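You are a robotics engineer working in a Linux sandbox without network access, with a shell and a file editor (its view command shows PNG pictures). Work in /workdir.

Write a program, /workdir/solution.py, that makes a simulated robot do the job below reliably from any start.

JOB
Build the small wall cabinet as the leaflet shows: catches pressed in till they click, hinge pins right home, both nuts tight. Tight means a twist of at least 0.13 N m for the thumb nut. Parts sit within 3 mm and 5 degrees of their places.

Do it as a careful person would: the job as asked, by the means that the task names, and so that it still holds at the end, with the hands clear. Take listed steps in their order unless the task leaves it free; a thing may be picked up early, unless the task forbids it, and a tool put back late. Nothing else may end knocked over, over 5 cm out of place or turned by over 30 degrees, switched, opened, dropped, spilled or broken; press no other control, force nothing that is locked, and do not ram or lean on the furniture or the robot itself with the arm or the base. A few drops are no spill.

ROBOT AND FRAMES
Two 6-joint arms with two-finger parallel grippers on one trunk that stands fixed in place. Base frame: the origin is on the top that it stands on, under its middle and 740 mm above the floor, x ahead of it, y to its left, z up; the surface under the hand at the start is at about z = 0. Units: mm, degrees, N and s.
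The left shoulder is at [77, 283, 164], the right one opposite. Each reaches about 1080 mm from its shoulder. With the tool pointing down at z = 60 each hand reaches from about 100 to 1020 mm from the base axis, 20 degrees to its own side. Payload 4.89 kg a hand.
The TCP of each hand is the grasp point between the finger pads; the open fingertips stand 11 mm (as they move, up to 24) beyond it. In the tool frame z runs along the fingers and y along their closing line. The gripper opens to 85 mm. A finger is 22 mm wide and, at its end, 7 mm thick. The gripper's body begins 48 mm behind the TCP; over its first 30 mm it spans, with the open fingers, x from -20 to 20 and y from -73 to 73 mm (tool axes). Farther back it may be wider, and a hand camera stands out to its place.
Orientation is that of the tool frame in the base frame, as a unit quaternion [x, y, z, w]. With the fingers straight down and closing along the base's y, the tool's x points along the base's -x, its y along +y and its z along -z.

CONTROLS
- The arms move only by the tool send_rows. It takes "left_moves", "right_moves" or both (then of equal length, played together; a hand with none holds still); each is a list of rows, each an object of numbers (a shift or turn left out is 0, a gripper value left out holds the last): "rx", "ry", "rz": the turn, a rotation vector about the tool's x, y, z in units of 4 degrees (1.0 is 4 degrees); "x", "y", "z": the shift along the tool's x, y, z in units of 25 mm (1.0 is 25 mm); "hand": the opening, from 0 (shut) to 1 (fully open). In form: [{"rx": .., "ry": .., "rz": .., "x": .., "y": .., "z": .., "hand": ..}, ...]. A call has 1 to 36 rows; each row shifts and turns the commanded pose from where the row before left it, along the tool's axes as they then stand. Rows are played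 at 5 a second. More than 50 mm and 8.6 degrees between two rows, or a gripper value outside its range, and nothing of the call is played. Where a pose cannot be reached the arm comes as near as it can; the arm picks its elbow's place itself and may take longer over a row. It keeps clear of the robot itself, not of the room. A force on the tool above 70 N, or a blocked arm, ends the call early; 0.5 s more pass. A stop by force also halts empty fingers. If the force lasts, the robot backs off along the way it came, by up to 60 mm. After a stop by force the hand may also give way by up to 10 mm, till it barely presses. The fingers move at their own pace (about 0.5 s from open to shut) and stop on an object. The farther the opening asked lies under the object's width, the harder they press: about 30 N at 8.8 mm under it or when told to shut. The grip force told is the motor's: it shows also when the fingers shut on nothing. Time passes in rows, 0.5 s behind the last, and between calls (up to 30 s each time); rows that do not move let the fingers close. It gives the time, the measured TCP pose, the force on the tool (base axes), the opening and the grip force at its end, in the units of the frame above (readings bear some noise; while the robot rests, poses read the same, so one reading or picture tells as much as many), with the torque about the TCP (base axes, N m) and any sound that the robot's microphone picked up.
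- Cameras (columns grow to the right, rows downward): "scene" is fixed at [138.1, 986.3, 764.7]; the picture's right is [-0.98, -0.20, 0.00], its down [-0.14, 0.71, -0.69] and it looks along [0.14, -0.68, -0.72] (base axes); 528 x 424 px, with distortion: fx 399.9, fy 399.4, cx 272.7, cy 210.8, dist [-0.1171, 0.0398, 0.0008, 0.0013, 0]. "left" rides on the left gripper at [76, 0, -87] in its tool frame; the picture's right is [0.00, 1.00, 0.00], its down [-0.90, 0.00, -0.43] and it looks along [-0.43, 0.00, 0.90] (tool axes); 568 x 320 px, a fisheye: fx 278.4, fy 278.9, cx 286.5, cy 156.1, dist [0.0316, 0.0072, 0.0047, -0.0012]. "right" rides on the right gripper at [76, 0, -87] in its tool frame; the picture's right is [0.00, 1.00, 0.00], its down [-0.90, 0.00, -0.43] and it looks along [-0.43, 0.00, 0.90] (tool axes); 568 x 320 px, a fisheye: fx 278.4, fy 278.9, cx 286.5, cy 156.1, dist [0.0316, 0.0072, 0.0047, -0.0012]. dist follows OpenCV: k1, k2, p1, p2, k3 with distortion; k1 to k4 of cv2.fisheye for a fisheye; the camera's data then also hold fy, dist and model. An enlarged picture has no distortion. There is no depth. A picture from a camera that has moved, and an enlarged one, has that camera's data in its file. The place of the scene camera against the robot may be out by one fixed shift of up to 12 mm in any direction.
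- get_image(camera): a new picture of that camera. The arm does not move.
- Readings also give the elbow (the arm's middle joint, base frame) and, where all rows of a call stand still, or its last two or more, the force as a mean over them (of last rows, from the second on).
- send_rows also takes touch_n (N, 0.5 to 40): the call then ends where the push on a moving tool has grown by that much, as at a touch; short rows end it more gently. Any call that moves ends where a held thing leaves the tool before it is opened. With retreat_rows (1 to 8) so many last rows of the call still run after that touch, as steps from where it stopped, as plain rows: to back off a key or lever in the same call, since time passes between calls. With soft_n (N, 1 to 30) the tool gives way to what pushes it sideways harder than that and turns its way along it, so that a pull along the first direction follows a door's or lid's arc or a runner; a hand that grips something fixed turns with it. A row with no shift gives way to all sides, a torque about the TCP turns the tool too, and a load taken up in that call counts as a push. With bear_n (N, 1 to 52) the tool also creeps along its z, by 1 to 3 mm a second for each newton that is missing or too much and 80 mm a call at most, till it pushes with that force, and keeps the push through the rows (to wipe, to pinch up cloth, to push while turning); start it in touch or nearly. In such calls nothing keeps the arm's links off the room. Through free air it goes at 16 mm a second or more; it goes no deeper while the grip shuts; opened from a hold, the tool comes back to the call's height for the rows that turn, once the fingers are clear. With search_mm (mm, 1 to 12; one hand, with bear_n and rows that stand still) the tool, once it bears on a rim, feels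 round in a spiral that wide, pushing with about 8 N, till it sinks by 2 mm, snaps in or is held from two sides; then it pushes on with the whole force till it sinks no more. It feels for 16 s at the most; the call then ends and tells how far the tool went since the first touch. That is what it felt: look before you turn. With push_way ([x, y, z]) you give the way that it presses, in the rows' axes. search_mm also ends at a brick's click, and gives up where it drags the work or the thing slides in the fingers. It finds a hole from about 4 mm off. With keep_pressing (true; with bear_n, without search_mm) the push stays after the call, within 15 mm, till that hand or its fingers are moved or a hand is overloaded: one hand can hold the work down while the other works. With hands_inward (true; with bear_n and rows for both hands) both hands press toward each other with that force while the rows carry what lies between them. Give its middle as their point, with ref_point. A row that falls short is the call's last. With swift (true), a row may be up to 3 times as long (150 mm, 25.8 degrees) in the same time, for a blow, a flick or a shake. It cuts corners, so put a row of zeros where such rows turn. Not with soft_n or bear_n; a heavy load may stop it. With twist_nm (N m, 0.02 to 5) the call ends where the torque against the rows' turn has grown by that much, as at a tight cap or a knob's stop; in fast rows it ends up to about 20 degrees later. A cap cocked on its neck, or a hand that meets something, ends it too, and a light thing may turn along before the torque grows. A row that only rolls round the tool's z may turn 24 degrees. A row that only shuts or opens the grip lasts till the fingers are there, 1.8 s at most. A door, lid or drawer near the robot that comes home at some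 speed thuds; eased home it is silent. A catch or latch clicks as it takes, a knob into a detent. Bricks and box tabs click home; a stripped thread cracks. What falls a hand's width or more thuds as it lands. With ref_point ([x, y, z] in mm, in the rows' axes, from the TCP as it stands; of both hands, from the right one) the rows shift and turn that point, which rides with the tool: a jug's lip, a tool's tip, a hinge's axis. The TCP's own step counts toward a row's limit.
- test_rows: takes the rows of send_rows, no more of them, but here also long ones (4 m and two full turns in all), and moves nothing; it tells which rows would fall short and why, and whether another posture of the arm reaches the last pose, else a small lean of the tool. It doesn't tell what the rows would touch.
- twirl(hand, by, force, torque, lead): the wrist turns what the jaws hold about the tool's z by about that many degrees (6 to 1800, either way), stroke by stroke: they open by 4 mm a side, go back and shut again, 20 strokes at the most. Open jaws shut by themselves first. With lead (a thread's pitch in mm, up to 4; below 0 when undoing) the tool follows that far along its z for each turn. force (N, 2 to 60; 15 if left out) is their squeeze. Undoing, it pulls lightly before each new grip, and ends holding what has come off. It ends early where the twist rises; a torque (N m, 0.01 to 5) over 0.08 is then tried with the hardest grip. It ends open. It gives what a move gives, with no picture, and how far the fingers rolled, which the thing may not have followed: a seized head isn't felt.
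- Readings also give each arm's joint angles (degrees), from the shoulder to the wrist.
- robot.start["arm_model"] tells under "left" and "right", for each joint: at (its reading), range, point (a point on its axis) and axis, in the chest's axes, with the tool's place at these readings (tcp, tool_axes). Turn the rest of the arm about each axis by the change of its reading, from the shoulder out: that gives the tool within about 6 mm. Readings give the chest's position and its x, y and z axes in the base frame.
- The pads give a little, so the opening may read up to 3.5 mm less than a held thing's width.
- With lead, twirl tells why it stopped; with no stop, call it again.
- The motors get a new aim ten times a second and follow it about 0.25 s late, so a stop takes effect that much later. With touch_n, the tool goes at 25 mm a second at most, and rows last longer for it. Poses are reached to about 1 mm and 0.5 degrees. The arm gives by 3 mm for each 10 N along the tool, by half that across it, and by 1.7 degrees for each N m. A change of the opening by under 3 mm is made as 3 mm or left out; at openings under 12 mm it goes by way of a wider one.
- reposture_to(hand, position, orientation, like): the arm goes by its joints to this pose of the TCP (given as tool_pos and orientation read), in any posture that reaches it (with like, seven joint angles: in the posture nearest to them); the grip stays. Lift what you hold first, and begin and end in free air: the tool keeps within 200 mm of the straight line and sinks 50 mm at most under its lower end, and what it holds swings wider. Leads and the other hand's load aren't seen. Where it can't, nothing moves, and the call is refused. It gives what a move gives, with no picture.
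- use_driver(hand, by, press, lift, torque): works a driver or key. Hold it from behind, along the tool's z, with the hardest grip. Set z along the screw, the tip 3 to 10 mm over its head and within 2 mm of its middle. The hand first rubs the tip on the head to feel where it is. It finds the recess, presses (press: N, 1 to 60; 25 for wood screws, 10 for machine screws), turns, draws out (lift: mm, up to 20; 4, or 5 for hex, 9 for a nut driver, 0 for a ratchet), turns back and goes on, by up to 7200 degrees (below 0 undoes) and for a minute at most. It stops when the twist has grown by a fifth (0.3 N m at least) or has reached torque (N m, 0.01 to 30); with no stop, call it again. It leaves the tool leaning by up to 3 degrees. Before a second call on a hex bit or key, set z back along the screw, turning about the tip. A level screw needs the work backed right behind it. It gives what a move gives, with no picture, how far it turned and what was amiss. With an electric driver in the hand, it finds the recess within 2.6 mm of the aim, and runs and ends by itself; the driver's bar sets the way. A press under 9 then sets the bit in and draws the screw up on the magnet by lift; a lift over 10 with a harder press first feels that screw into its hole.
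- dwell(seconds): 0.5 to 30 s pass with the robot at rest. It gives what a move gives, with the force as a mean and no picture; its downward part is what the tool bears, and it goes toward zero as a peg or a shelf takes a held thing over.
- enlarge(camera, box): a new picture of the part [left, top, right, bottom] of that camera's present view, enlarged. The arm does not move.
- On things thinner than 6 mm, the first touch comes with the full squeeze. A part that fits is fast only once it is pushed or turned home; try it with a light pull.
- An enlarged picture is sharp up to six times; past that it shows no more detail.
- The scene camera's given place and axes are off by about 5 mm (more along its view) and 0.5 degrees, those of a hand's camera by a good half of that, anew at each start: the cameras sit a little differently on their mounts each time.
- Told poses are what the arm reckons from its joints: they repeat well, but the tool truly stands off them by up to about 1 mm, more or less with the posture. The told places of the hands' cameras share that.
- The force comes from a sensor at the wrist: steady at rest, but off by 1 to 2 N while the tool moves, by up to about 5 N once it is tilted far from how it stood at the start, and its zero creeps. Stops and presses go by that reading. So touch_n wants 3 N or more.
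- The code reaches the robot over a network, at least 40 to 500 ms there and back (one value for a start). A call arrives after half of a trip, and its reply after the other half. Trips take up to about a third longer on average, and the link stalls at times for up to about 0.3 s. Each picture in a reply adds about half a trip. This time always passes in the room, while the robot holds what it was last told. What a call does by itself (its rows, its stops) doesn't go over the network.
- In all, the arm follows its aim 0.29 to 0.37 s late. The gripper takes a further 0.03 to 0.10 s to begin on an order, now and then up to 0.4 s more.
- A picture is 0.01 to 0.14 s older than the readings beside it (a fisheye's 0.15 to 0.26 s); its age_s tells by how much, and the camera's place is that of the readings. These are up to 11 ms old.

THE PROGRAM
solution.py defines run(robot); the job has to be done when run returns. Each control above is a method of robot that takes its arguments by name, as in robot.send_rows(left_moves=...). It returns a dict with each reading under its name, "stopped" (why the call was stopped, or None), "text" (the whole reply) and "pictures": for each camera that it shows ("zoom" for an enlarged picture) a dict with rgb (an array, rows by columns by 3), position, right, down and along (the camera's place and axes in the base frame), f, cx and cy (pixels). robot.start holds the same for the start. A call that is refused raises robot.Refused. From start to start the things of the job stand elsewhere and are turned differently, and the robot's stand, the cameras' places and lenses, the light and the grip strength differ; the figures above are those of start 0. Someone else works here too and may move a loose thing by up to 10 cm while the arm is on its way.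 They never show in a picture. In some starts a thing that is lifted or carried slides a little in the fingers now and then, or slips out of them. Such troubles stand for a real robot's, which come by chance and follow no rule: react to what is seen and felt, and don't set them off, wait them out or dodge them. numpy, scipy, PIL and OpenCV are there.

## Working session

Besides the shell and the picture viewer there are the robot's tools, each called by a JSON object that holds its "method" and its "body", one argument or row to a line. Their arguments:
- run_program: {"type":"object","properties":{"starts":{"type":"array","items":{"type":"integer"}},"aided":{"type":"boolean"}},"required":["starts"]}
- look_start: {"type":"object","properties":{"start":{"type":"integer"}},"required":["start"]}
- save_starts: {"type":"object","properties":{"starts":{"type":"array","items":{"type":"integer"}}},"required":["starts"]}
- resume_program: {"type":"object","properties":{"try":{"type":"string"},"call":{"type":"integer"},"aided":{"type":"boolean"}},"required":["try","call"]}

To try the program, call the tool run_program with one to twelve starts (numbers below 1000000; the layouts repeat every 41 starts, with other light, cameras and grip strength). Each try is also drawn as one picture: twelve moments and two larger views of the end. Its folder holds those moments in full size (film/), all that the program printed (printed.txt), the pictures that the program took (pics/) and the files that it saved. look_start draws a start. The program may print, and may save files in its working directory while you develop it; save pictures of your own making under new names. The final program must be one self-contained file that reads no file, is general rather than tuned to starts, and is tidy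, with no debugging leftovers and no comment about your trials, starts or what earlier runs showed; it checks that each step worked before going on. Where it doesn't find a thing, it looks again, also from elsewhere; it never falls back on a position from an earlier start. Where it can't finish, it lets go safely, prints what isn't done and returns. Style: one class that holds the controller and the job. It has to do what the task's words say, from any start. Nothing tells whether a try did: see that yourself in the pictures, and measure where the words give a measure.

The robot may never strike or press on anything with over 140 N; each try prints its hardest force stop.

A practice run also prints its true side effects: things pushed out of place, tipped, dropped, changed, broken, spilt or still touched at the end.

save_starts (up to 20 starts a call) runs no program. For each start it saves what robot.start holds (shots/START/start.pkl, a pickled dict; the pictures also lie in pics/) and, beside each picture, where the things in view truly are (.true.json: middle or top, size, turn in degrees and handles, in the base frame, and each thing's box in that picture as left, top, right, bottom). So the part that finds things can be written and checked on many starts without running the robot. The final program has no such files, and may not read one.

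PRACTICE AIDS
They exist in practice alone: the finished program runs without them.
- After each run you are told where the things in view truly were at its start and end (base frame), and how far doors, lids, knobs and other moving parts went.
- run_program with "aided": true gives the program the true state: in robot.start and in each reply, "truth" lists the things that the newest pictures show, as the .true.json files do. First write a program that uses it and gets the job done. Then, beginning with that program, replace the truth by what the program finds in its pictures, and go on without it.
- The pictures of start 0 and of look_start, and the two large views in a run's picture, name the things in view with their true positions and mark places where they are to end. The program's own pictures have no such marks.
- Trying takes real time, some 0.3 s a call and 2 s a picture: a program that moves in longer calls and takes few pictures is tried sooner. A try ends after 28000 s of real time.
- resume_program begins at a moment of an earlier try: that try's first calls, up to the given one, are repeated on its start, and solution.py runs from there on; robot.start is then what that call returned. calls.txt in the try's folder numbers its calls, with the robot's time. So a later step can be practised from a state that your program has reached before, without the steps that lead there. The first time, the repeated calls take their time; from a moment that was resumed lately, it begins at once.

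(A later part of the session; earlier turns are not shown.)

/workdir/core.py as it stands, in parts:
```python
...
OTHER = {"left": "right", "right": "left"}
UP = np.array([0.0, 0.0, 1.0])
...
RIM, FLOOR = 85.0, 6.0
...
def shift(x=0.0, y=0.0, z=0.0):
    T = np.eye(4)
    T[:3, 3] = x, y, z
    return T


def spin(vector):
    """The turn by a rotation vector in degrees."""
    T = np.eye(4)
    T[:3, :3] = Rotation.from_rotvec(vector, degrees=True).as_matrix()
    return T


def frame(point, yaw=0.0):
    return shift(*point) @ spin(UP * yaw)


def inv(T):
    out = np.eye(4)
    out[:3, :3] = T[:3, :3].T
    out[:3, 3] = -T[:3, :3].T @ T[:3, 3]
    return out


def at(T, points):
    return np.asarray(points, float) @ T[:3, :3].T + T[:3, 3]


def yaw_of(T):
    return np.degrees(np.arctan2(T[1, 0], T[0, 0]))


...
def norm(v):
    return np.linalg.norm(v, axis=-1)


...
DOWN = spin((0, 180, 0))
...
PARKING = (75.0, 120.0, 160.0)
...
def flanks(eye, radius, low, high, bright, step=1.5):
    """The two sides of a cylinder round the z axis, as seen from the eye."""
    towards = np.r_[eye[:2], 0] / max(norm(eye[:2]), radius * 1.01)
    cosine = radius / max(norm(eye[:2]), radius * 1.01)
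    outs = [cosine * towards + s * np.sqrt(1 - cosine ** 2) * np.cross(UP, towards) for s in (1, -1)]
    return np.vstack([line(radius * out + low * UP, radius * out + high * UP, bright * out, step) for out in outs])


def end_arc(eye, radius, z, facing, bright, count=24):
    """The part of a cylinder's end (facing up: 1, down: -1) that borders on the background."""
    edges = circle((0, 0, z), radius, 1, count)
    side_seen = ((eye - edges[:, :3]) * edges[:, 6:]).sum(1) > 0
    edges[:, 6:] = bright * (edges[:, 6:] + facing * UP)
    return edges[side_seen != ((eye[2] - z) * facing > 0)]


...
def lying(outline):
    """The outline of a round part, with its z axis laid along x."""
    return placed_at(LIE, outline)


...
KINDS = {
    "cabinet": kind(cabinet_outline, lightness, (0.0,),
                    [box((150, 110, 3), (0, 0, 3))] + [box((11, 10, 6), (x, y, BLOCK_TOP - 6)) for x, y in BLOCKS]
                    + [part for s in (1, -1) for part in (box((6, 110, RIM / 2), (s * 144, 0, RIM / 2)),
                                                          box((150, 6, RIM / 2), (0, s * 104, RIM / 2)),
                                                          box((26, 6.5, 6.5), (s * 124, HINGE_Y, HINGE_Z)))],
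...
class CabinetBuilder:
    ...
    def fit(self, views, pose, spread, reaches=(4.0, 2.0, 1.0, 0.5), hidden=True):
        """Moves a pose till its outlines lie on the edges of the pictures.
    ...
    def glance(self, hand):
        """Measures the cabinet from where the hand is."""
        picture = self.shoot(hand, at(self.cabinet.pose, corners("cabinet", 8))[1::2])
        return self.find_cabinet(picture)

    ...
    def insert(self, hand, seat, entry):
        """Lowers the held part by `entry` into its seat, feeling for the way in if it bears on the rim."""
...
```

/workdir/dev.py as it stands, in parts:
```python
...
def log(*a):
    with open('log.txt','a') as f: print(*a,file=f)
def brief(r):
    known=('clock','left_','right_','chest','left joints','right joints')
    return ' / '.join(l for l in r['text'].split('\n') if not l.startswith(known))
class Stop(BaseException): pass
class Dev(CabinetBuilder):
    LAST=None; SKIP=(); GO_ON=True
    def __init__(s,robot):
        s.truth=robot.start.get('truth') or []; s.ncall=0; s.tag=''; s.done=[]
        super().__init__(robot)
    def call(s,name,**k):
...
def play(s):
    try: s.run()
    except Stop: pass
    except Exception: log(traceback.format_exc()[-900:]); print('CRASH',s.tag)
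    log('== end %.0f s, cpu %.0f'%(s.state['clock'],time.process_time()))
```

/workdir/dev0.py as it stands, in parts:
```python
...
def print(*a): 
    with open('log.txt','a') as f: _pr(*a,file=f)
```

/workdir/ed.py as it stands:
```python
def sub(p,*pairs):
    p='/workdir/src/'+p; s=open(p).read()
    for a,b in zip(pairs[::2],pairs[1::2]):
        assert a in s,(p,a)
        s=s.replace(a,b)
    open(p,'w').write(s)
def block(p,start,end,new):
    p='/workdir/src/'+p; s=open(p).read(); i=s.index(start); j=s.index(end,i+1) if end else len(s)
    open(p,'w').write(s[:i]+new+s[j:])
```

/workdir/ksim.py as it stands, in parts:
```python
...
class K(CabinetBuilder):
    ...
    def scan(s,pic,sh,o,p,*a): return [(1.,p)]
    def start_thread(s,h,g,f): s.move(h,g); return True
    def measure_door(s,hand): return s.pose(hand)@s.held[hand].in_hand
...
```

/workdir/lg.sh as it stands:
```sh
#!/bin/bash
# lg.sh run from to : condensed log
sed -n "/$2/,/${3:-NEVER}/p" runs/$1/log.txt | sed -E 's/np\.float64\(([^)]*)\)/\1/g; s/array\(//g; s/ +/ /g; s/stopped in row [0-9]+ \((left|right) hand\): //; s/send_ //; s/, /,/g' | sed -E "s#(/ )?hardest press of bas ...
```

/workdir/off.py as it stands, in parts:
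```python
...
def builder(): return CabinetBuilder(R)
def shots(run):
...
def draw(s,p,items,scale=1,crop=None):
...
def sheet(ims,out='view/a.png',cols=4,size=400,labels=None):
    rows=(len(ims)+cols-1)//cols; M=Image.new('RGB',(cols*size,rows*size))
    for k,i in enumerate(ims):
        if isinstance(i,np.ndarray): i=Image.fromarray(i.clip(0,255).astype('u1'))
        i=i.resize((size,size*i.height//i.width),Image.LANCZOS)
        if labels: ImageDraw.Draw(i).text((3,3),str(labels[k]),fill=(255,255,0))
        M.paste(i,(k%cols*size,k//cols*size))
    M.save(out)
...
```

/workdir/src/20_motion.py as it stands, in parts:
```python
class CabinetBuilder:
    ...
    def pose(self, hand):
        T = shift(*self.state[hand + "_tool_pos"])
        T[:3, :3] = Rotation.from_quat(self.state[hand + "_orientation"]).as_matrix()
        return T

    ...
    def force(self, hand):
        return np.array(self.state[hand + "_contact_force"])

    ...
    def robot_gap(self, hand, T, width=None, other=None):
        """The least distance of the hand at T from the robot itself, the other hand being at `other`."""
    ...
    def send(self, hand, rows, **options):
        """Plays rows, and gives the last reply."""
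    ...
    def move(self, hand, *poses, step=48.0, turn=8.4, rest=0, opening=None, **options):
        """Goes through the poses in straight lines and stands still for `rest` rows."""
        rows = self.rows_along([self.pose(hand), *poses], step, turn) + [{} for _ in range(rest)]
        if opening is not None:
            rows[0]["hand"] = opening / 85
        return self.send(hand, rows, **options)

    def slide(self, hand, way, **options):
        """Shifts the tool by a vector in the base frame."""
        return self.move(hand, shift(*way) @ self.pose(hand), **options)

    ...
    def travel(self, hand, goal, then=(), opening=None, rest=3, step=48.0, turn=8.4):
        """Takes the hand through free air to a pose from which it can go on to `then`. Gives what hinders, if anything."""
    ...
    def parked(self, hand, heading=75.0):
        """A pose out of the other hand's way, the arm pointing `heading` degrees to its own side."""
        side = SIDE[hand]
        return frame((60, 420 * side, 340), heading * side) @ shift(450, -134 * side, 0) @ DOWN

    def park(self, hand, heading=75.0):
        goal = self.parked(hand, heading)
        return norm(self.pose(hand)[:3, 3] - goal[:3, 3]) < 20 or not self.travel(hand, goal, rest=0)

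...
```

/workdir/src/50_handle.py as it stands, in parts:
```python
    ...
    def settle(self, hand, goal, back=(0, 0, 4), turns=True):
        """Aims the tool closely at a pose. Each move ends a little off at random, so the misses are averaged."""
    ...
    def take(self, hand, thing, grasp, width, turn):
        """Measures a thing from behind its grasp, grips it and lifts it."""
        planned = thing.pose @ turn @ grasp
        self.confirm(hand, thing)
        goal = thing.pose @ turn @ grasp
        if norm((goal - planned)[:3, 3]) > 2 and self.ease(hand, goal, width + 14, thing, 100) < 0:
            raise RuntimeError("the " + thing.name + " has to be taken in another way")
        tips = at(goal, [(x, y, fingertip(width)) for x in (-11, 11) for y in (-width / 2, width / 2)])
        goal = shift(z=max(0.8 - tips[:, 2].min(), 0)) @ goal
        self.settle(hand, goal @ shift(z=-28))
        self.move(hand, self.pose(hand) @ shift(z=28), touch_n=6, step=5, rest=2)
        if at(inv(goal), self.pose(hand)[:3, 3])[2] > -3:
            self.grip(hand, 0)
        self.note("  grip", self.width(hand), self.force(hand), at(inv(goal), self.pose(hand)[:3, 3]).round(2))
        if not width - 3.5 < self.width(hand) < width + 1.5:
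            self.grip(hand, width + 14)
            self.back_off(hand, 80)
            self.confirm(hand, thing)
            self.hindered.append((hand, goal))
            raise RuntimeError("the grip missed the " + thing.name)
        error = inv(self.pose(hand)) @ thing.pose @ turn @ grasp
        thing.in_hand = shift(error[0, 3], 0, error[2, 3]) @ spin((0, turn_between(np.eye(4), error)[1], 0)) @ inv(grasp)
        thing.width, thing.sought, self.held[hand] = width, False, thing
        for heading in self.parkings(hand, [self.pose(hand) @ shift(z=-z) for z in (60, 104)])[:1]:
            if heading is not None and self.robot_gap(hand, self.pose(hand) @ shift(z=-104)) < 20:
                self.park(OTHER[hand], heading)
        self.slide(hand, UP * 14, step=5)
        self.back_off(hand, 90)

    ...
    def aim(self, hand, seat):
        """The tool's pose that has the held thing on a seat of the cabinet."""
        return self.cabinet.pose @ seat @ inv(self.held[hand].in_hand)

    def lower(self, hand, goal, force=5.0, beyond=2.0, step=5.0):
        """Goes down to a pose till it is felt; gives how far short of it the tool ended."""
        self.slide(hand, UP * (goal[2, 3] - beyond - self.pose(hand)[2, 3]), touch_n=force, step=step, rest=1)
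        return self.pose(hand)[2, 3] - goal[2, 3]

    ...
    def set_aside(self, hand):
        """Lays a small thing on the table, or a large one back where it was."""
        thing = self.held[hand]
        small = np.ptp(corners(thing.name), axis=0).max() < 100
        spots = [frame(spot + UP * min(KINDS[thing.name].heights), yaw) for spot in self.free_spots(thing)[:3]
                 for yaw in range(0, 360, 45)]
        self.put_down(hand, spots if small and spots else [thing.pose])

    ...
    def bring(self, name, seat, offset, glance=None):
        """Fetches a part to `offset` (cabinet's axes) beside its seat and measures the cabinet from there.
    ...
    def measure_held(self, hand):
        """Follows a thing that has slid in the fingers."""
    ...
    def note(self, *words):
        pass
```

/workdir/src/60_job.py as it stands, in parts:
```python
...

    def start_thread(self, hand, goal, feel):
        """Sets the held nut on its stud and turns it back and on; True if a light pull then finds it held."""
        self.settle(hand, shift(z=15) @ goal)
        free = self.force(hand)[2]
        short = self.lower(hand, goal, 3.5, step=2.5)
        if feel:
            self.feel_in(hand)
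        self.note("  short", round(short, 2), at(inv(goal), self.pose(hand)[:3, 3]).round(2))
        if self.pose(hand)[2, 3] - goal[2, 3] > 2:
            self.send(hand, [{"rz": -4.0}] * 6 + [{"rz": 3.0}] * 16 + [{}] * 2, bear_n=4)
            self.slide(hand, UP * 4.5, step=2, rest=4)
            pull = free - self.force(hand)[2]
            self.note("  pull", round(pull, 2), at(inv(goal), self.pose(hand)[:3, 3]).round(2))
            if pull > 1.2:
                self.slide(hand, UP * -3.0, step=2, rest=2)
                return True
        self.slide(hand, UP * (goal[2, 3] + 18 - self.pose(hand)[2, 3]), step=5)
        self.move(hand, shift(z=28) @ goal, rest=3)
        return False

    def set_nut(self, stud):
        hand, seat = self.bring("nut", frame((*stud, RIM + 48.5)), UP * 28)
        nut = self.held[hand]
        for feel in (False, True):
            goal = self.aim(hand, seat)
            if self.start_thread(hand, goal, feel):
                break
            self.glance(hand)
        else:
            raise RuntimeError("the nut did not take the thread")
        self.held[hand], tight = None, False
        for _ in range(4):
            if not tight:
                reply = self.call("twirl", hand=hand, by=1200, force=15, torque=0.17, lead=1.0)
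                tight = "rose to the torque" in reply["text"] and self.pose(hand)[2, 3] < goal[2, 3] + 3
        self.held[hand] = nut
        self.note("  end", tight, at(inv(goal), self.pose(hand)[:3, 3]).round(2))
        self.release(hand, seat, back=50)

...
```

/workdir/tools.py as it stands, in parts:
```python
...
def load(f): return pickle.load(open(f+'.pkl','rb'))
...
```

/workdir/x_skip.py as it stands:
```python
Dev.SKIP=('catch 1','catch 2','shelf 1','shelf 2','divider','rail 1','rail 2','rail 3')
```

```bash
cd /workdir && W=200 ./lg.sh 025_start55 "== nut 1" "SETBACK" | awk '!s[substr($0,6,60)]++' | head -12; grep -h "  held" runs/025_*/log.txt | grep -v door | sed -E 's/^#[0-9]+ +held //; s/ +/ /g' | sort | paste -sd' ' | cut -c1-1500
```

```text
== nut 1 at call 396,836 s,cpu 101
#399 pick nut right 881 lean 0 at [-0. 0. 19.]
#400 nut examine [(6.4,0.89,[112.6,147.5,8.6]),0.0,0.0)]
#406 grip 19.6 [-0.9 1. 1.2] [-0.34 0.59 0.1 ]
 #409 test left hand would fall short: row 8,9,10,11,12,13,14,15,16,17,18,19,20,21,22,23,24,25 (row 8: the arm would meet the other arm; short by 31.0 mm and 2.0 degrees; another posture of the 
 #410 test left hand would fall short: row 9,10,11,12,13,14,15,16,17,18,19,20,21,22,23,24,25,26,27 (row 9: the arm would meet the other arm; short by 31.0 mm and 2.0 degrees; another posture of
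 #411 test left hand would fall short: row 4,5,6,7,8,9,10,11,12,13,14,15 (row 4: the arm would meet the other arm; short by 33.0 mm and 4.0 degrees; another posture of the arm reaches the last pose)
 #412 test left hand would fall short: row 11,12,13,14,15,16,17,18,19,20,21,22,23,24,25,26 (row 11: the arm would meet the other arm; short by 24.0 mm and 3.0 degrees; another posture of the arm r
 #414 test left hand would fall short: row 5,6,7,8,9,10,11,12,13,14,15,16,17,18 (row 5: the arm would meet the other arm; short by 79.0 mm and 7.0 degrees; another posture of the arm reaches the las
 #416 test left hand would fall short: row 6,7,8,9,10,11,12,13,14,15,16,17 (row 6: the arm would meet the other arm; short by 71.0 mm and 8.0 degrees; another posture of the arm reaches the last pose)
#504 SETBACK nut 1 no way to the cabinet with the nut
bar 0.6 [ 0.2 -0.1 2. ] [-0.5 -0. ] bar 0.6 [0.1 0.1 1.5] [-0.4 0. ] bar 0.68 [ 1.6 -0.2 -0.9] [-0.8 -0. ] bar 0.78 [ 0.7 -0.1 -0.4] [-0.3 -0. ] bar 0.81 [ 0.7 -0.1 2.1] [-0.5 -0.1] nut 0.89 [-0. -0. 1.4] [0. 0.] nut 0.89 [0. 0.1 0.3] [0. 0.] nut 1.0 [ 0. -0.1 0.3] [0. 0.] nut 1.0 [ 0. 0. -0.1] [0. 0.] nut 1.0 [-0. -0.1 -0. ] [0. 0.] nut 1.0 [-0. 0. 0.] [0. 0.] nut 1.0 [-0. 0.2 0.1] [0. 0.] nut 1.0 [0. 0. 0.2] [0. 0.] nut 1.0 [0. 0.1 0.1] [0. 0.] nut 1.0 [0. 0.1 0.1] [0. 0.] nut 1.0 [0. 0.1 0.5] [0. 0.] spacer 0.84 [ 0. -0. 0.2] [0. 0.] spacer 0.84 [0. 0.1 0.6] [0. 0.] spacer 0.89 [-0. -0.1 0.8] [0. 0.] spacer 0.98 [-0. 0. 0.6] [0. 0.] spacer 0.98 [0. 0. 0.6] [0. 0.] spacer 1.0 [ 0. -0. -0.2] [0. 0.] spacer 1.0 [ 0. -0. 0.3] [0. 0.] spacer 1.0 [ 0. -0. 0.3] [0. 0.] spacer 1.0 [ 0. -0.1 0.1] [0. 0.] spacer 1.0 [ 0. 0. -0.2] [0. 0.] spacer 1.0 [ 0. 0. -0.7] [0. 0.] spacer 1.0 [0. 0.1 0.4] [0. 0.]
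```

```bash
cd /workdir && grep -h twirl runs/025_*/log.txt | sed -E 's/.*w [0-9.]+ \| //; s#head pan[^/]*/ ##; s#/ hardest.*##' | grep stopped | cut -c1-260; grep -A3 "== nut 1" runs/025_start55/log.txt | head -0; sed -n '/== nut 1/,/SETBACK/p' runs/025_start55/log.txt | grep -E "test" | sed -E 's/row [0-9, ]+\(//; s/^ *#[0-9]+ //' | cut -c1-90 | sed -E 's/row [0-9]+: //; s/short by.*//' | sort | uniq -c; python3 - <<'EOF'
import pickle,sys
sys.path.insert(0,'/workdir')
from off import *
P=shots('runs/025_start55')
for p in P:
    if 370<p['call']<410: print(p['call'],p['tag'],p['hand'],p['tool'][:3,3].round(),round(yaw_of(p['tool']@DOWN)))
EOF
grep -E "^  #(39[0-9]|40[0-9]) " runs/025_start55/log.txt | cut -c1-120 | head
```

```text
fingers rolled: 108.0 / strokes: 3 / stopped: the twist at the wrist rose to the torque asked for
fingers rolled: 103.0 / strokes: 4 / stopped: the twist at the wrist rose to the torque asked for
fingers rolled: 966.0 / strokes: 8 / stopped: the twist at the wrist rose to the torque asked for
fingers rolled: 146.0 / strokes: 4 / stopped: the twist at the wrist rose to the torque asked for
fingers rolled: 181.0 / strokes: 4 / stopped: the twist at the wrist rose to the torque asked for
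fingers rolled: 854.0 / strokes: 7 / stopped: the twist at the wrist rose to the torque asked for
fingers rolled: 828.0 / strokes: 7 / stopped: the twist at the wrist rose to the torque asked for
fingers rolled: 110.0 / strokes: 3 / stopped: the twist at the wrist rose to the torque asked for
fingers rolled: 118.0 / strokes: 4 / stopped: the twist at the wrist rose to the torque asked for
fingers rolled: 954.0 / strokes: 9 / stopped: the twist at the wrist rose to the torque asked for
     96 test left hand would fall short: the arm would meet the other arm; 
375 pull bar left [ 265. -331.  146.] 3
378 pull bar left [ 328. -324.  124.] 2
388 pull bar left [409.   9. 179.] -1
389 pull bar left [409.   9. 179.] -1
400 nut 1 right [114. 153. 129.] 15
  #393 831s send_ l touch_n=5 [408.9, 9.9, 142.5] F [0.5, -0.1, -0.1] T [0.0, 0.05, 0.0] w 15.9 | stopped in row 7 (left
  #405 867s send_ r touch_n=6 [112.8, 148.2, 27.4] F [-0.6, 0.6, 1.2] T [-0.06, -0.07, 0.04] w 34.0 | 
  #409 test left hand would fall short: row 8, 9, 10, 11, 12, 13, 14, 15, 16, 17, 18, 19, 20, 21, 22, 23, 24, 25 (row 8:
```

```bash
cd /workdir && W=170 ./lg.sh 025_start43 "== nut 2" "SETBACK" | tail -14; cat show.py | head -12; python3 - <<'EOF'
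import sys
sys.path.insert(0,'/workdir')
from off import *
P=[p for p in shots('runs/025_start43') if 455<p['call']<486]
print([p['call'] for p in P]); sheet([p['rgb'] for p in P],cols=5,size=300)
EOF
```

```text
#469 pull 0.0 [-0.59 0.21 -8.39]
 #470 991s l [506.6,297.4,170.7] F [0.3,0.4,-0.7] T [-0.06,0.04,0.04] w 20.0 | head pan,tilt: [34.2,60.6]
 #471 994s l [507.8,297.0,179.7] F [0.1,0.0,-0.3] T [0.0,0.02,0.03] w 20.0 | head pan,tilt: [34.2,60.6]
#472 cabinet 0.72 0.89 [417.96 346.21 -0.45] -89.77
 #473 998s l [508.1,299.0,167.4] F [-0.3,0.2,0.4] T [-0.04,-0.06,0.06] w 20.0 | head pan,tilt: [34.2,60.6]
 #474 999s l [508.0,299.0,167.3] F [0.0,0.4,0.3] T [-0.06,-0.01,0.04] w 20.0 | head pan,tilt: [34.2,60.6]
 #475 1001s l [508.3,298.2,167.0] F [0.1,0.1,-0.1] T [-0.01,0.01,0.04] w 20.0 | head pan,tilt: [34.2,60.6]
 #476 1003s l touch_n=3.5 [508.3,298.2,156.6] F [-0.5,0.2,0.9] T [-0.04,-0.09,0.05] w 20.0 | head pan,tilt: [34.2,60.6] / touch; 
 #477 1021s l bear_n=8.0 search_mm=3.5 [509.0,297.7,150.5] F [-1.5,2.5,7.4] T [0.0,0.02,0.02] w 19.2 | the left tool went since the first touch: [0.8,-0.5,-5.9] / head pa
#477 short 4.64 [ 0.95 -0.84 1.46]
 #478 1022s l [507.8,297.3,165.2] F [-2.0,1.5,-5.5] T [-0.03,-0.17,0.04] w 19.2 | head pan,tilt: [34.2,60.6]
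 #479 1024s l [508.4,297.9,179.8] F [-2.0,1.6,-5.5] T [-0.03,-0.18,0.03] w 19.6 | head pan,tilt: [34.2,60.6]
#480 cabinet 0.22 0.25 [426.68 333.95 -0.5 ] -91.42
#480 SETBACK nut 2 the nut did not take the thread
from off import *
# show.py cols size run:calls ...
ims=[];labs=[]
for a in sys.argv[3:]:
    run,_,c=a.partition(':'); raw=run.endswith('!'); run=glob.glob('runs/'+run.rstrip('!'))[0]
    for p in pick(run,[int(x) for x in c.split(',') if x]): ims.append(p['rgb'] if raw else overlay(p)); labs.append('%s #%d %s'%(run[5:],p['call'],p['tag']))
sheet(ims,cols=int(sys.argv[1]),size=int(sys.argv[2]),labels=labs)
[462, 463, 472, 480, 483]
```

View /workdir/view/a.png

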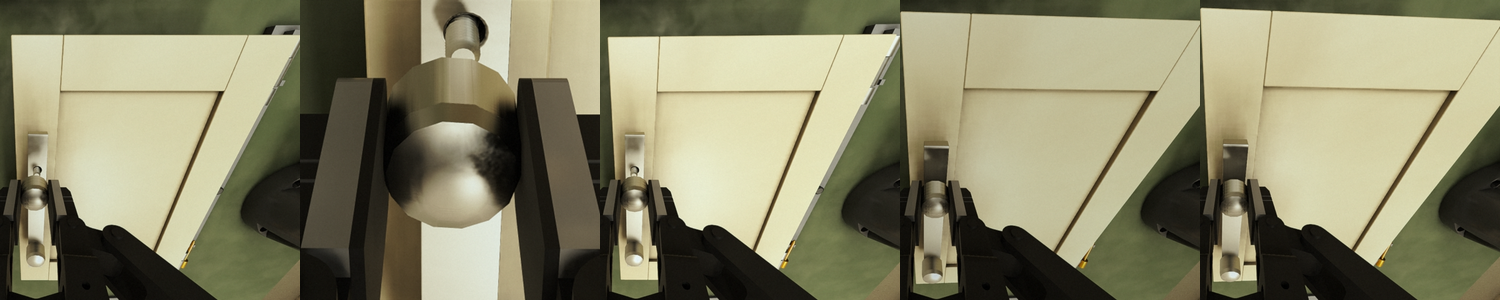

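```bash
cd /workdir && python3 -c "
import pickle; st=pickle.load(open('shots/9/start.pkl','rb')); print([k for k in st if 'joint' in k])" && cat > /tmp/e9.py <<'EOF'
from ed import *
block('60_job.py','    def start_thread','        self.held[hand], tight','''    def start_thread(self, hand, goal, press):
        """Sets the held nut on its stud and turns it back and on; True if a light pull then finds it held."""
        self.settle(hand, shift(z=15) @ goal)
        free, wrist = self.force(hand)[2], self.state[hand + "_joint angles"][-1]
        back = np.clip(80, 45 - wrist, 170 - wrist)
        self.note("  short", round(self.lower(hand, goal, 3.5, step=2.5), 2), at(inv(goal), self.pose(hand)[:3, 3]).round(2))
        self.send(hand, [{"rz": -back / 40}] * 10 + [{"rz": 3.0}] * 18 + [{}] * 2, bear_n=press)
        self.slide(hand, UP * (3.5 + press / 4), step=2, rest=4)
        pull = free - self.force(hand)[2]
        self.note("  pull", round(pull, 2), at(inv(goal), self.pose(hand)[:3, 3]).round(2))
        if pull > 1.2:
            self.slide(hand, UP * -3.0, step=2, rest=2)
        else:
            self.slide(hand, UP * 12, step=4)
            self.move(hand, self.pose(hand) @ spin(UP * (back - 216) / 2), shift(z=28) @ goal, rest=3)
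        return pull > 1.2

    def set_nut(self, stud):
        hand, seat = self.bring("nut", frame((*stud, RIM + 48.5)), UP * 28)
        nut = self.held[hand]
        for press in (4, 5, 6):
            goal = self.aim(hand, seat)
            if self.start_thread(hand, goal, press):
                break
            self.glance(hand)
            self.measure_held(hand)
        else:
            self.set_aside(hand)
            raise RuntimeError("the nut did not take the thread")
''')
block('20_motion.py','    def park(self',None,'''    def park(self, hand, heading=75.0, **options):
        goal = self.parked(hand, heading)
        return norm(self.pose(hand)[:3, 3] - goal[:3, 3]) < 20 or not self.travel(hand, goal, **{"rest": 0, **options})

    def parkings(self, hand, poses):
        """The headings at which the other arm had best park while the hand is at these poses."""
        rooms = {}
        for heading in PARKING:
            place = self.parked(OTHER[hand], heading)
            there = norm((place - self.pose(OTHER[hand]))[:3, 3]) < 20
            rooms[heading] = min(*(self.robot_gap(hand, T, other=place) for T in poses), 60) + there
        return [heading for heading in sorted(PARKING, key=lambda heading: -rooms[heading])[:2] if rooms[heading] >= 0]

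    def go(self, hand, goal, then=(), **options):
        """Travels to a pose, the other arm making room first. False if it cannot be done."""
        for heading in self.parkings(hand, (goal, *then)):
            if not self.park(OTHER[hand], heading) and self.robot_gap(hand, goal) < 60 and self.park(hand, **options):
                self.park(OTHER[hand], heading)
            hindrance = self.travel(hand, goal, then, **options)
            if hindrance is None or "other arm" not in hindrance:
                return hindrance is None
        return False
''')
sub('50_handle.py','if heading is not None and self.robot_gap','if self.robot_gap')
s=open('dev.py').read()
s=s.replace("class Stop(BaseException): pass","""class Stop(BaseException): pass
import builtins, collections
SAID=collections.Counter()
def print(*a,file=None):
    if file: return builtins.print(*a,file=file)
    SAID[' '.join(map(str,a))[:70]]+=1""").replace("    log('== end %.0f s","    builtins.print('; '.join(k+('*%d'%v if v>1 else '') for k,v in SAID.items()))\n    log('== end %.0f s").replace("if not l.startswith(known))","if not l.startswith(known+('head pan',)))")
open('dev.py','w').write(s)
EOF
PYTHONPATH=. python3 /tmp/e9.py; ./build.sh; sed -i 's/def start_thread(s,h,g,f)/def sight_hinge(s,*a): return True\n    def start_thread(s,h,g,f)/' ksim.py; python3 ksim.py 14 9 2 | cut -c1-200; python3 mkexp.py "hinge pin 2" - x_skip.py
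```

```text
['left_joint angles', 'right_joint angles']
14 OK 21s t4/63 r2026 pull-17 scR lcR lcR50 scL shR shL diL raL raL raL doL piL18 piL39 piR spR spL baL nuR nuR
9 OK 13s t0/49 r1773 scR lcR50 scL shL shL diR raL raL raL doL piL piL33 spR spL baL nuR nuR
2 OK 19s t0/47 r1727 scR lcR20 lcR50 scL shL shL diL raL raL raR doL piL piL18 spL spL baL nuL nuL35 nuL
```

{"method": "run_program", "body": {
  "starts": [83,87,91,96]
}}

```text
start 83: the program ran to its end; ended at 301 s after 145 calls; force stops 0; side effects: none; picture: runs/026_start83/film.png
truly, at the start (base frame, mm): small cabinet middle [404.0, 180.0, 46.0], turned -92.0 degrees; slotted shelf middle [397.0, -73.0, 42.0], turned -1.0 degrees; slotted shelf middle [396.0, -108.0, 42.0], turned -1.0 degrees; long divider middle [398.0, -38.0, 35.0], turned -1.0 degrees; guard rail middle [395.0, -143.0, 22.0], turned -91.0 degrees; guard rail middle [394.0, -178.0, 22.0], turned -91.0 degrees; guard rail middle [393.0, -213.0, 22.0], turned -91.0 degrees; small cabinet door middle [387.0, 512.0, 51.0], turned 178.0 degrees; hinge pin middle [215.0, 333.0, 24.0], turned 15.0 degrees; spacer middle [255.0, 178.0, 10.0], turned -25.0 degrees; hinge pin middle [215.0, 11.0, 24.0], turned 165.0 degrees; pull bar middle [450.0, -299.0, 4.0], turned -150.0 degrees; magnet catch middle [163.0, 179.0, 7.0], turned -32.0 degrees; magnet catch middle [157.0, 141.0, 7.0], turned -23.0 degrees; thumb nut middle [156.0, 96.0, 9.0], turned 155.0 degrees; leaflet middle [661.0, 89.0, 133.0], turned -92.0 degrees
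truly, at the end (base frame, mm): small cabinet middle [405.0, 181.0, 46.0], turned -92.0 degrees; slotted shelf middle [397.0, -73.0, 42.0], turned -1.0 degrees; slotted shelf middle [396.0, -108.0, 42.0], turned -1.0 degrees; long divider middle [398.0, -38.0, 35.0], turned -1.0 degrees; guard rail middle [395.0, -143.0, 22.0], turned -91.0 degrees; guard rail middle [394.0, -178.0, 22.0], turned -91.0 degrees; guard rail middle [393.0, -213.0, 22.0], turned -91.0 degrees; small cabinet door middle [405.0, 181.0, 106.0], turned -92.0 degrees; hinge pin middle [299.0, 319.0, 85.0], turned 13.0 degrees; spacer middle [255.0, 178.0, 10.0], turned -25.0 degrees; hinge pin middle [291.0, 50.0, 85.0], turned 5.0 degrees; pull bar middle [450.0, -299.0, 4.0], turned -150.0 degrees; magnet catch middle [163.0, 179.0, 7.0], turned -32.0 degrees; magnet catch middle [157.0, 141.0, 7.0], turned -23.0 degrees; thumb nut middle [156.0, 96.0, 9.0], turned 155.0 degrees; fittings strip middle [215.0, 172.0, 12.0], turned -90.0 degrees

start 87: the program ran to its end; ended at 502 s after 205 calls; force stops 0; side effects: none; picture: runs/026_start87/film.png
truly, at the start (base frame, mm): small cabinet middle [362.0, 91.0, 46.0], turned 4.0 degrees; slotted shelf middle [315.0, -105.0, 42.0], turned 0.0 degrees; slotted shelf middle [315.0, -140.0, 42.0], turned 0.0 degrees; long divider middle [315.0, -70.0, 35.0], turned 0.0 degrees; guard rail middle [315.0, -175.0, 22.0], turned -90.0 degrees; guard rail middle [315.0, -210.0, 22.0], turned -90.0 degrees; guard rail middle [315.0, -245.0, 22.0], turned -90.0 degrees; small cabinet door middle [415.0, 540.0, 51.0], turned 172.0 degrees; hinge pin middle [165.0, 333.0, 24.0], turned 15.0 degrees; spacer middle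 [76.0, 165.0, 10.0], turned 49.0 degrees; hinge pin middle [165.0, 11.0, 24.0], turned 165.0 degrees; spacer middle [51.0, 69.0, 10.0], turned 162.0 degrees; pull bar middle [273.0, -329.0, 4.0], turned -167.0 degrees; magnet catch middle [60.0, 222.0, 7.0], turned 75.0 degrees; thumb nut middle [316.0, 320.0, 9.0], turned 3.0 degrees; magnet catch middle [118.0, 189.0, 7.0], turned 76.0 degrees
truly, at the end (base frame, mm): small cabinet middle [348.0, 94.0, 46.0], turned 4.0 degrees; slotted shelf middle [315.0, -105.0, 42.0], turned 0.0 degrees; slotted shelf middle [315.0, -140.0, 42.0], turned 0.0 degrees; long divider middle [315.0, -70.0, 35.0], turned 0.0 degrees; guard rail middle [315.0, -175.0, 22.0], turned -90.0 degrees; guard rail middle [315.0, -210.0, 22.0], turned -90.0 degrees; guard rail middle [315.0, -245.0, 22.0], turned -90.0 degrees; small cabinet door middle [348.0, 94.0, 106.0], turned 4.0 degrees; hinge pin middle [222.0, -26.0, 85.0], turned -88.0 degrees; spacer middle [76.0, 165.0, 10.0], turned 49.0 degrees; hinge pin middle [491.0, -6.0, 85.0], turned -91.0 degrees; spacer middle [51.0, 69.0, 10.0], turned 162.0 degrees; pull bar middle [273.0, -329.0, 4.0], turned -167.0 degrees; magnet catch middle [60.0, 222.0, 7.0], turned 75.0 degrees; thumb nut middle [316.0, 320.0, 9.0], turned 3.0 degrees; magnet catch middle [118.0, 189.0, 7.0], turned 76.0 degrees
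hinge pin 2: the grip missed the pin

start 91: the program ran to its end; ended at 373 s after 169 calls; force stops 0; side effects: none; picture: runs/026_start91/film.png
truly, at the start (base frame, mm): small cabinet middle [409.0, 181.0, 46.0], turned -91.0 degrees; slotted shelf middle [410.0, -74.0, 42.0], turned 5.0 degrees; slotted shelf middle [413.0, -109.0, 42.0], turned 5.0 degrees; long divider middle [407.0, -39.0, 35.0], turned 5.0 degrees; guard rail middle [417.0, -144.0, 22.0], turned -85.0 degrees; guard rail middle [420.0, -179.0, 22.0], turned -85.0 degrees; guard rail middle [423.0, -214.0, 22.0], turned -85.0 degrees; small cabinet door middle [435.0, 562.0, 51.0], turned -170.0 degrees; hinge pin middle [206.0, 365.0, 24.0], turned 15.0 degrees; spacer middle [130.0, 142.0, 10.0], turned -134.0 degrees; hinge pin middle [204.0, 44.0, 24.0], turned 164.0 degrees; spacer middle [256.0, 39.0, 10.0], turned 155.0 degrees; pull bar middle [314.0, -342.0, 4.0], turned 19.0 degrees; magnet catch middle [205.0, 222.0, 12.0], turned -90.0 degrees; thumb nut middle [131.0, 247.0, 9.0], turned -122.0 degrees; magnet catch middle [103.0, 70.0, 7.0], turned -138.0 degrees
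truly, at the end (base frame, mm): small cabinet middle [420.0, 224.0, 46.0], turned -95.0 degrees; slotted shelf middle [410.0, -74.0, 42.0], turned 5.0 degrees; slotted shelf middle [413.0, -109.0, 42.0], turned 5.0 degrees; long divider middle [407.0, -39.0, 35.0], turned 5.0 degrees; guard rail middle [417.0, -144.0, 22.0], turned -85.0 degrees; guard rail middle [420.0, -179.0, 22.0], turned -85.0 degrees; guard rail middle [423.0, -214.0, 22.0], turned -85.0 degrees; small cabinet door middle [420.0, 225.0, 106.0], turned -95.0 degrees; hinge pin middle [298.0, 100.0, 85.0], turned -9.0 degrees; spacer middle [130.0, 142.0, 10.0], turned -134.0 degrees; spacer middle [256.0, 39.0, 10.0], turned 155.0 degrees; pull bar middle [314.0, -342.0, 4.0], turned 19.0 degrees; magnet catch middle [204.0, 222.0, 12.0], turned -90.0 degrees; thumb nut middle [131.0, 247.0, 9.0], turned -122.0 degrees; magnet catch middle [103.0, 70.0, 7.0], turned -138.0 degrees; thumb nut middle [87.0, 152.0, 9.0], turned -21.0 degrees

start 96: the program ran to its end; ended at 405 s after 183 calls; force stops 0; side effects: none; picture: runs/026_start96/film.png
truly, at the start (base frame, mm): small cabinet middle [357.0, 109.0, 46.0], turned 179.0 degrees; slotted shelf middle [238.0, -121.0, 42.0], turned -2.0 degrees; slotted shelf middle [237.0, -156.0, 42.0], turned -2.0 degrees; long divider middle [239.0, -86.0, 35.0], turned -2.0 degrees; guard rail middle [236.0, -191.0, 22.0], turned -92.0 degrees; guard rail middle [234.0, -226.0, 22.0], turned -92.0 degrees; guard rail middle [233.0, -261.0, 22.0], turned -92.0 degrees; small cabinet door middle [366.0, 533.0, 51.0], turned 177.0 degrees; spacer middle [292.0, 343.0, 10.0], turned -178.0 degrees; hinge pin middle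 [165.0, 11.0, 24.0], turned 165.0 degrees; pull bar middle [259.0, -328.0, 4.0], turned -178.0 degrees; magnet catch middle [165.0, 190.0, 12.0], turned -90.0 degrees; thumb nut middle [112.0, 148.0, 9.0], turned 71.0 degrees; magnet catch middle [68.0, 193.0, 7.0], turned 59.0 degrees; thumb nut middle [34.0, 148.0, 9.0], turned -55.0 degrees; leaflet middle [636.0, 160.0, 133.0], turned -91.0 degrees
truly, at the end (base frame, mm): small cabinet middle [342.0, 108.0, 46.0], turned 179.0 degrees; slotted shelf middle [238.0, -121.0, 42.0], turned -2.0 degrees; slotted shelf middle [237.0, -156.0, 42.0], turned -2.0 degrees; long divider middle [239.0, -86.0, 35.0], turned -2.0 degrees; guard rail middle [236.0, -191.0, 22.0], turned -92.0 degrees; guard rail middle [234.0, -226.0, 22.0], turned -92.0 degrees; guard rail middle [233.0, -261.0, 22.0], turned -92.0 degrees; small cabinet door middle [343.0, 109.0, 106.0], turned 179.0 degrees; hinge pin middle [210.0, 221.0, 85.0], turned 102.0 degrees; spacer middle [292.0, 343.0, 10.0], turned -178.0 degrees; hinge pin middle [479.0, 216.0, 85.0], turned -99.0 degrees; spacer middle [43.0, 97.0, 10.0], turned 132.0 degrees; pull bar middle [259.0, -328.0, 4.0], turned -178.0 degrees; magnet catch middle [165.0, 190.0, 12.0], turned -90.0 degrees; thumb nut middle [112.0, 148.0, 9.0], turned 71.0 degrees; magnet catch middle [68.0, 193.0, 7.0], turned 59.0 degrees
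```

```bash
cd /workdir; for n in 83 87 91 96; do echo "-- $n"; ./lg.sh 026_start$n "== hinge pin 1" | grep -E "^#[0-9]+ (pin [-0-9]|grip|pick|SETB)|^==" | sed -E 's/^#[0-9]+ //; s/ at .*//' | paste -sd'|' | cut -c1-900; grep relief runs/026_start$n/log.txt | cut -c1-25; done; W=200 ./lg.sh 026_start87 "== hinge pin 2" "SETBACK" | tail -8
```

```text
-- 83
== hinge pin 1|pick pin right 861 lean 0|grip 12.1 [0.2 0.5 0.5] [-0.07 0.25 0.03]|pin 43.45 [-43.45 0.17 -0.43] [ 0.4 0.5 -0.1]|pin 29.38 [-29.38 0.16 -0.09] [1. 0.2 0. ]|pin 1.32 [-1.32 -0.16 -0.41] [-0.8 4.1 -0.1]|== hinge pin 2|pick pin left 854 lean 0|grip 12.1 [ 0.7 -0.3 1.4] [-0.15 0.12 0.56]|pin 43.53 [-43.53 -0.15 0.21] [-2.3 -1.6 -0.1]|pin 29.53 [-29.53 -0.21 -0.07] [-1.1 -1. 0.2]|pin -0.14 [ 0.14 -0.16 -0.23] [-1.4 -4.3 0.4]|== last|== end 301 s,cpu 126
#79   relief 0.03 [ 0.2  
-- 87
== hinge pin 1|pick pin left 842 lean 18|grip 11.6 [-0.3 1.3 6.2] [-0.1 0.54 -1.49]|pin 43.83 [-43.83 0.03 -0.23] [ 1. -0.5 0. ]|pin 29.42 [-29.42 0.25 -0.18] [ 1. -2.3 0.2]|pin -0.52 [ 0.52 -0.19 0.01] [ 4. -1.5 -0.9]|== hinge pin 2|pick pin left 750 lean 33|grip 26.4 [-0.3 0.1 -0.1] [-0.28 -0.65 -7.95]|SETBACK hinge pin 2 the grip missed the pin|pick pin left 748 lean 39|grip 11.6 [-0.2 1.2 -0.6] [ 0.24 -0.37 0.46]|pick pin left 866 lean 0|grip 11.6 [ 0.6 -0.2 1.2] [-0.05 0.43 0.76]|pin 42.64 [-42.64 -0.96 0.02] [-1.1 0.2 2.9]|pin 28.63 [-28.63 -0.27 -0.3 ] [-0.9 -0.2 2.5]|pin 0.75 [-0.75 -0.39 -0.84] [-5. -1.4 3.3]|== last|== end 502 s,cpu 158
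#89   relief -0.46 [-0.3 
#99   relief -0.08 [-0.1 
-- 91
== hinge pin 1|pick pin left 869 lean 0|grip 12.0 [0.7 0.7 1.2] [-0.59 0.17 0.02]|pin 42.64 [-42.64 -0.05 0.37] [0.7 0.3 0.2]|pin 28.8 [-28.8 -0.04 0.35] [0.1 0.5 0. ]|pin 0.19 [-0.19 -0.52 0.41] [0.3 3.9 0.9]|== hinge pin 2|pick pin left 818 lean 33|grip 11.6 [ 1.8 -1.1 11.4] [ 0.09 0.94 -2.99]|pin 42.91 [-42.91 -0.33 -0.43] [-0.1 -0.6 2.2]|pin 29.46 [-29.46 -0.34 -0.28] [ 0.9 -0.9 3.1]|pin 12.72 [-12.69 0.99 0.66] [-0.9 -2.1 -2.3]|pin 11.79 [-11.75 1.87 0.95] [-0.7 -2.3 -3. ]|pin 11.24 [-11.22 1.88 0.95] [ 0.1 -2.1 -3.5]|pin 51.49 [-51.44 3.16 -0.1 ] [-1.5 -3.3 -0.2]|pin 43.46 [-43.46 0.37 -0.53] [ 0.8 -0.6 2.9]|pin 28.94 [-28.95 0.33 -0.08] [-0.2 -1.1 4.4]|pin 1.2 [-1.2 0.45 -0.39] [-1.2 -3.7 1.4]|== last|== end 373 s,cpu 137
#79   relief 0.05 [ 0.6  
-- 96
== hinge pin 1|pick pin left 831 lean 18|grip 11.5 [-0.6 -0.5 3.7] [-0.4 0.14 -1.33]|pin 43.31 [-43.31 -0.41 0.33] [ 1. -0.7 -0.2]|pin 29.13 [-29.13 -0.07 0.68] [ 0.7 -0.9 -0.2]|pin -0.57 [ 0.58 -0.47 0.47] [ 3.9 0.9 -0.9]|== hinge pin 2|pick pin left 765 lean 39|grip 12.0 [0.1 0.2 0.1] [-0.15 -0.21 0.21]|pick pin right 866 lean 0|grip 12.0 [ 0.9 -0.1 1.1] [-0.37 -0.14 0.11]|pin 42.79 [-42.79 0.08 0.06] [ 0.5 -0.2 -0.1]|pin 28.87 [-28.87 0.23 0.12] [0.4 0.4 0.5]|pin 1.34 [-1.34 0.41 -0.46] [-2.7 1. 0.3]|== last|== end 405 s,cpu 141
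#90   relief 0.09 [ 0.2  
== hinge pin 2 at call 132,328 s,cpu 131
#141 pick pin left 750 lean 33 at [-29. -0. 20.]
#142 pin examine [(1.8,0.7,[165.3,333.3,23.9]),-89.9,0.0)]
 #146 370s l touch_n=6 [181.2,362.6,47.2] F [-0.3,0.1,-0.1] T [-0.02,-0.05,0.02] w 26.4 | left hand out of reach,approached as far as the arm can: row 5 (row 5: the arm would meet the robot's body; sh
#146 grip 26.4 [-0.3 0.1 -0.1] [-0.28 -0.65 -7.95]
#149 pin examine [(0.3,0.66,[165.1,333.4,24. ]),-90.1,0.0)]
#149 SETBACK hinge pin 2 the grip missed the pin
```

```bash
cd /workdir && cat > t16.py <<'EOF'
from off import *
s=builder(); ims=[]
for n in (83,87,91,96):
    P=[p for p in shots('runs/026_start%d'%n) if p['tag'].startswith('hinge')]
    for tag in('hinge pin 1','hinge pin 2'):
        p=[q for q in P if q['tag']==tag][-1]; s.mount[p['hand']]=p['mount']
        T=min([t[1] for t in p['things'] if t[0]=='pin' and t[2] is not None],key=lambda T:norm(T[:2,3]-p['tool'][:2,3]))
        head=lying(lambda e:np.vstack([end_arc(e,5.4,-34.65,-1,-1,48),flanks(e,6,-32.8,-16.5,-1)]))
        T2,sh=s.fit([(p,yellowness,head)],T,(3,1,0,0,0,0),(3,1.5,.7,.4),hidden=False)
        sho=lying(lambda e:end_arc(e,6,-15.5,1,-1,72)); T3,s3=s.fit([(p,yellowness,sho)],T,(3,0,0,0,0,0),(3,1.5,.7,.4),hidden=False)
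        print(n,'%.2f'%sh,(inv(T)@T2)[:2,3],'%.2f'%s3,(inv(T)@T3)[0,3].round(2))
        ims.append(draw(s,p,[(T,KINDS['pin'].outline)],1))
sheet(ims,cols=4,size=330)
EOF
python3 t16.py
```

```text
83 0.77 [-1.41  0.31] 0.00 -1.28
83 0.74 [0.91 0.9 ] 0.11 1.05
87 1.00 [0.27 0.33] 0.05 1.23
87 0.95 [-0.66  0.05] 0.00 1.27
91 0.72 [0.34 0.38] 0.00 0.03
91 0.70 [-0.3  -0.66] 0.08 1.3
96 0.91 [0.07 0.43] 0.14 -1.04
96 1.00 [-0.68  0.19] 0.05 -1.62
```

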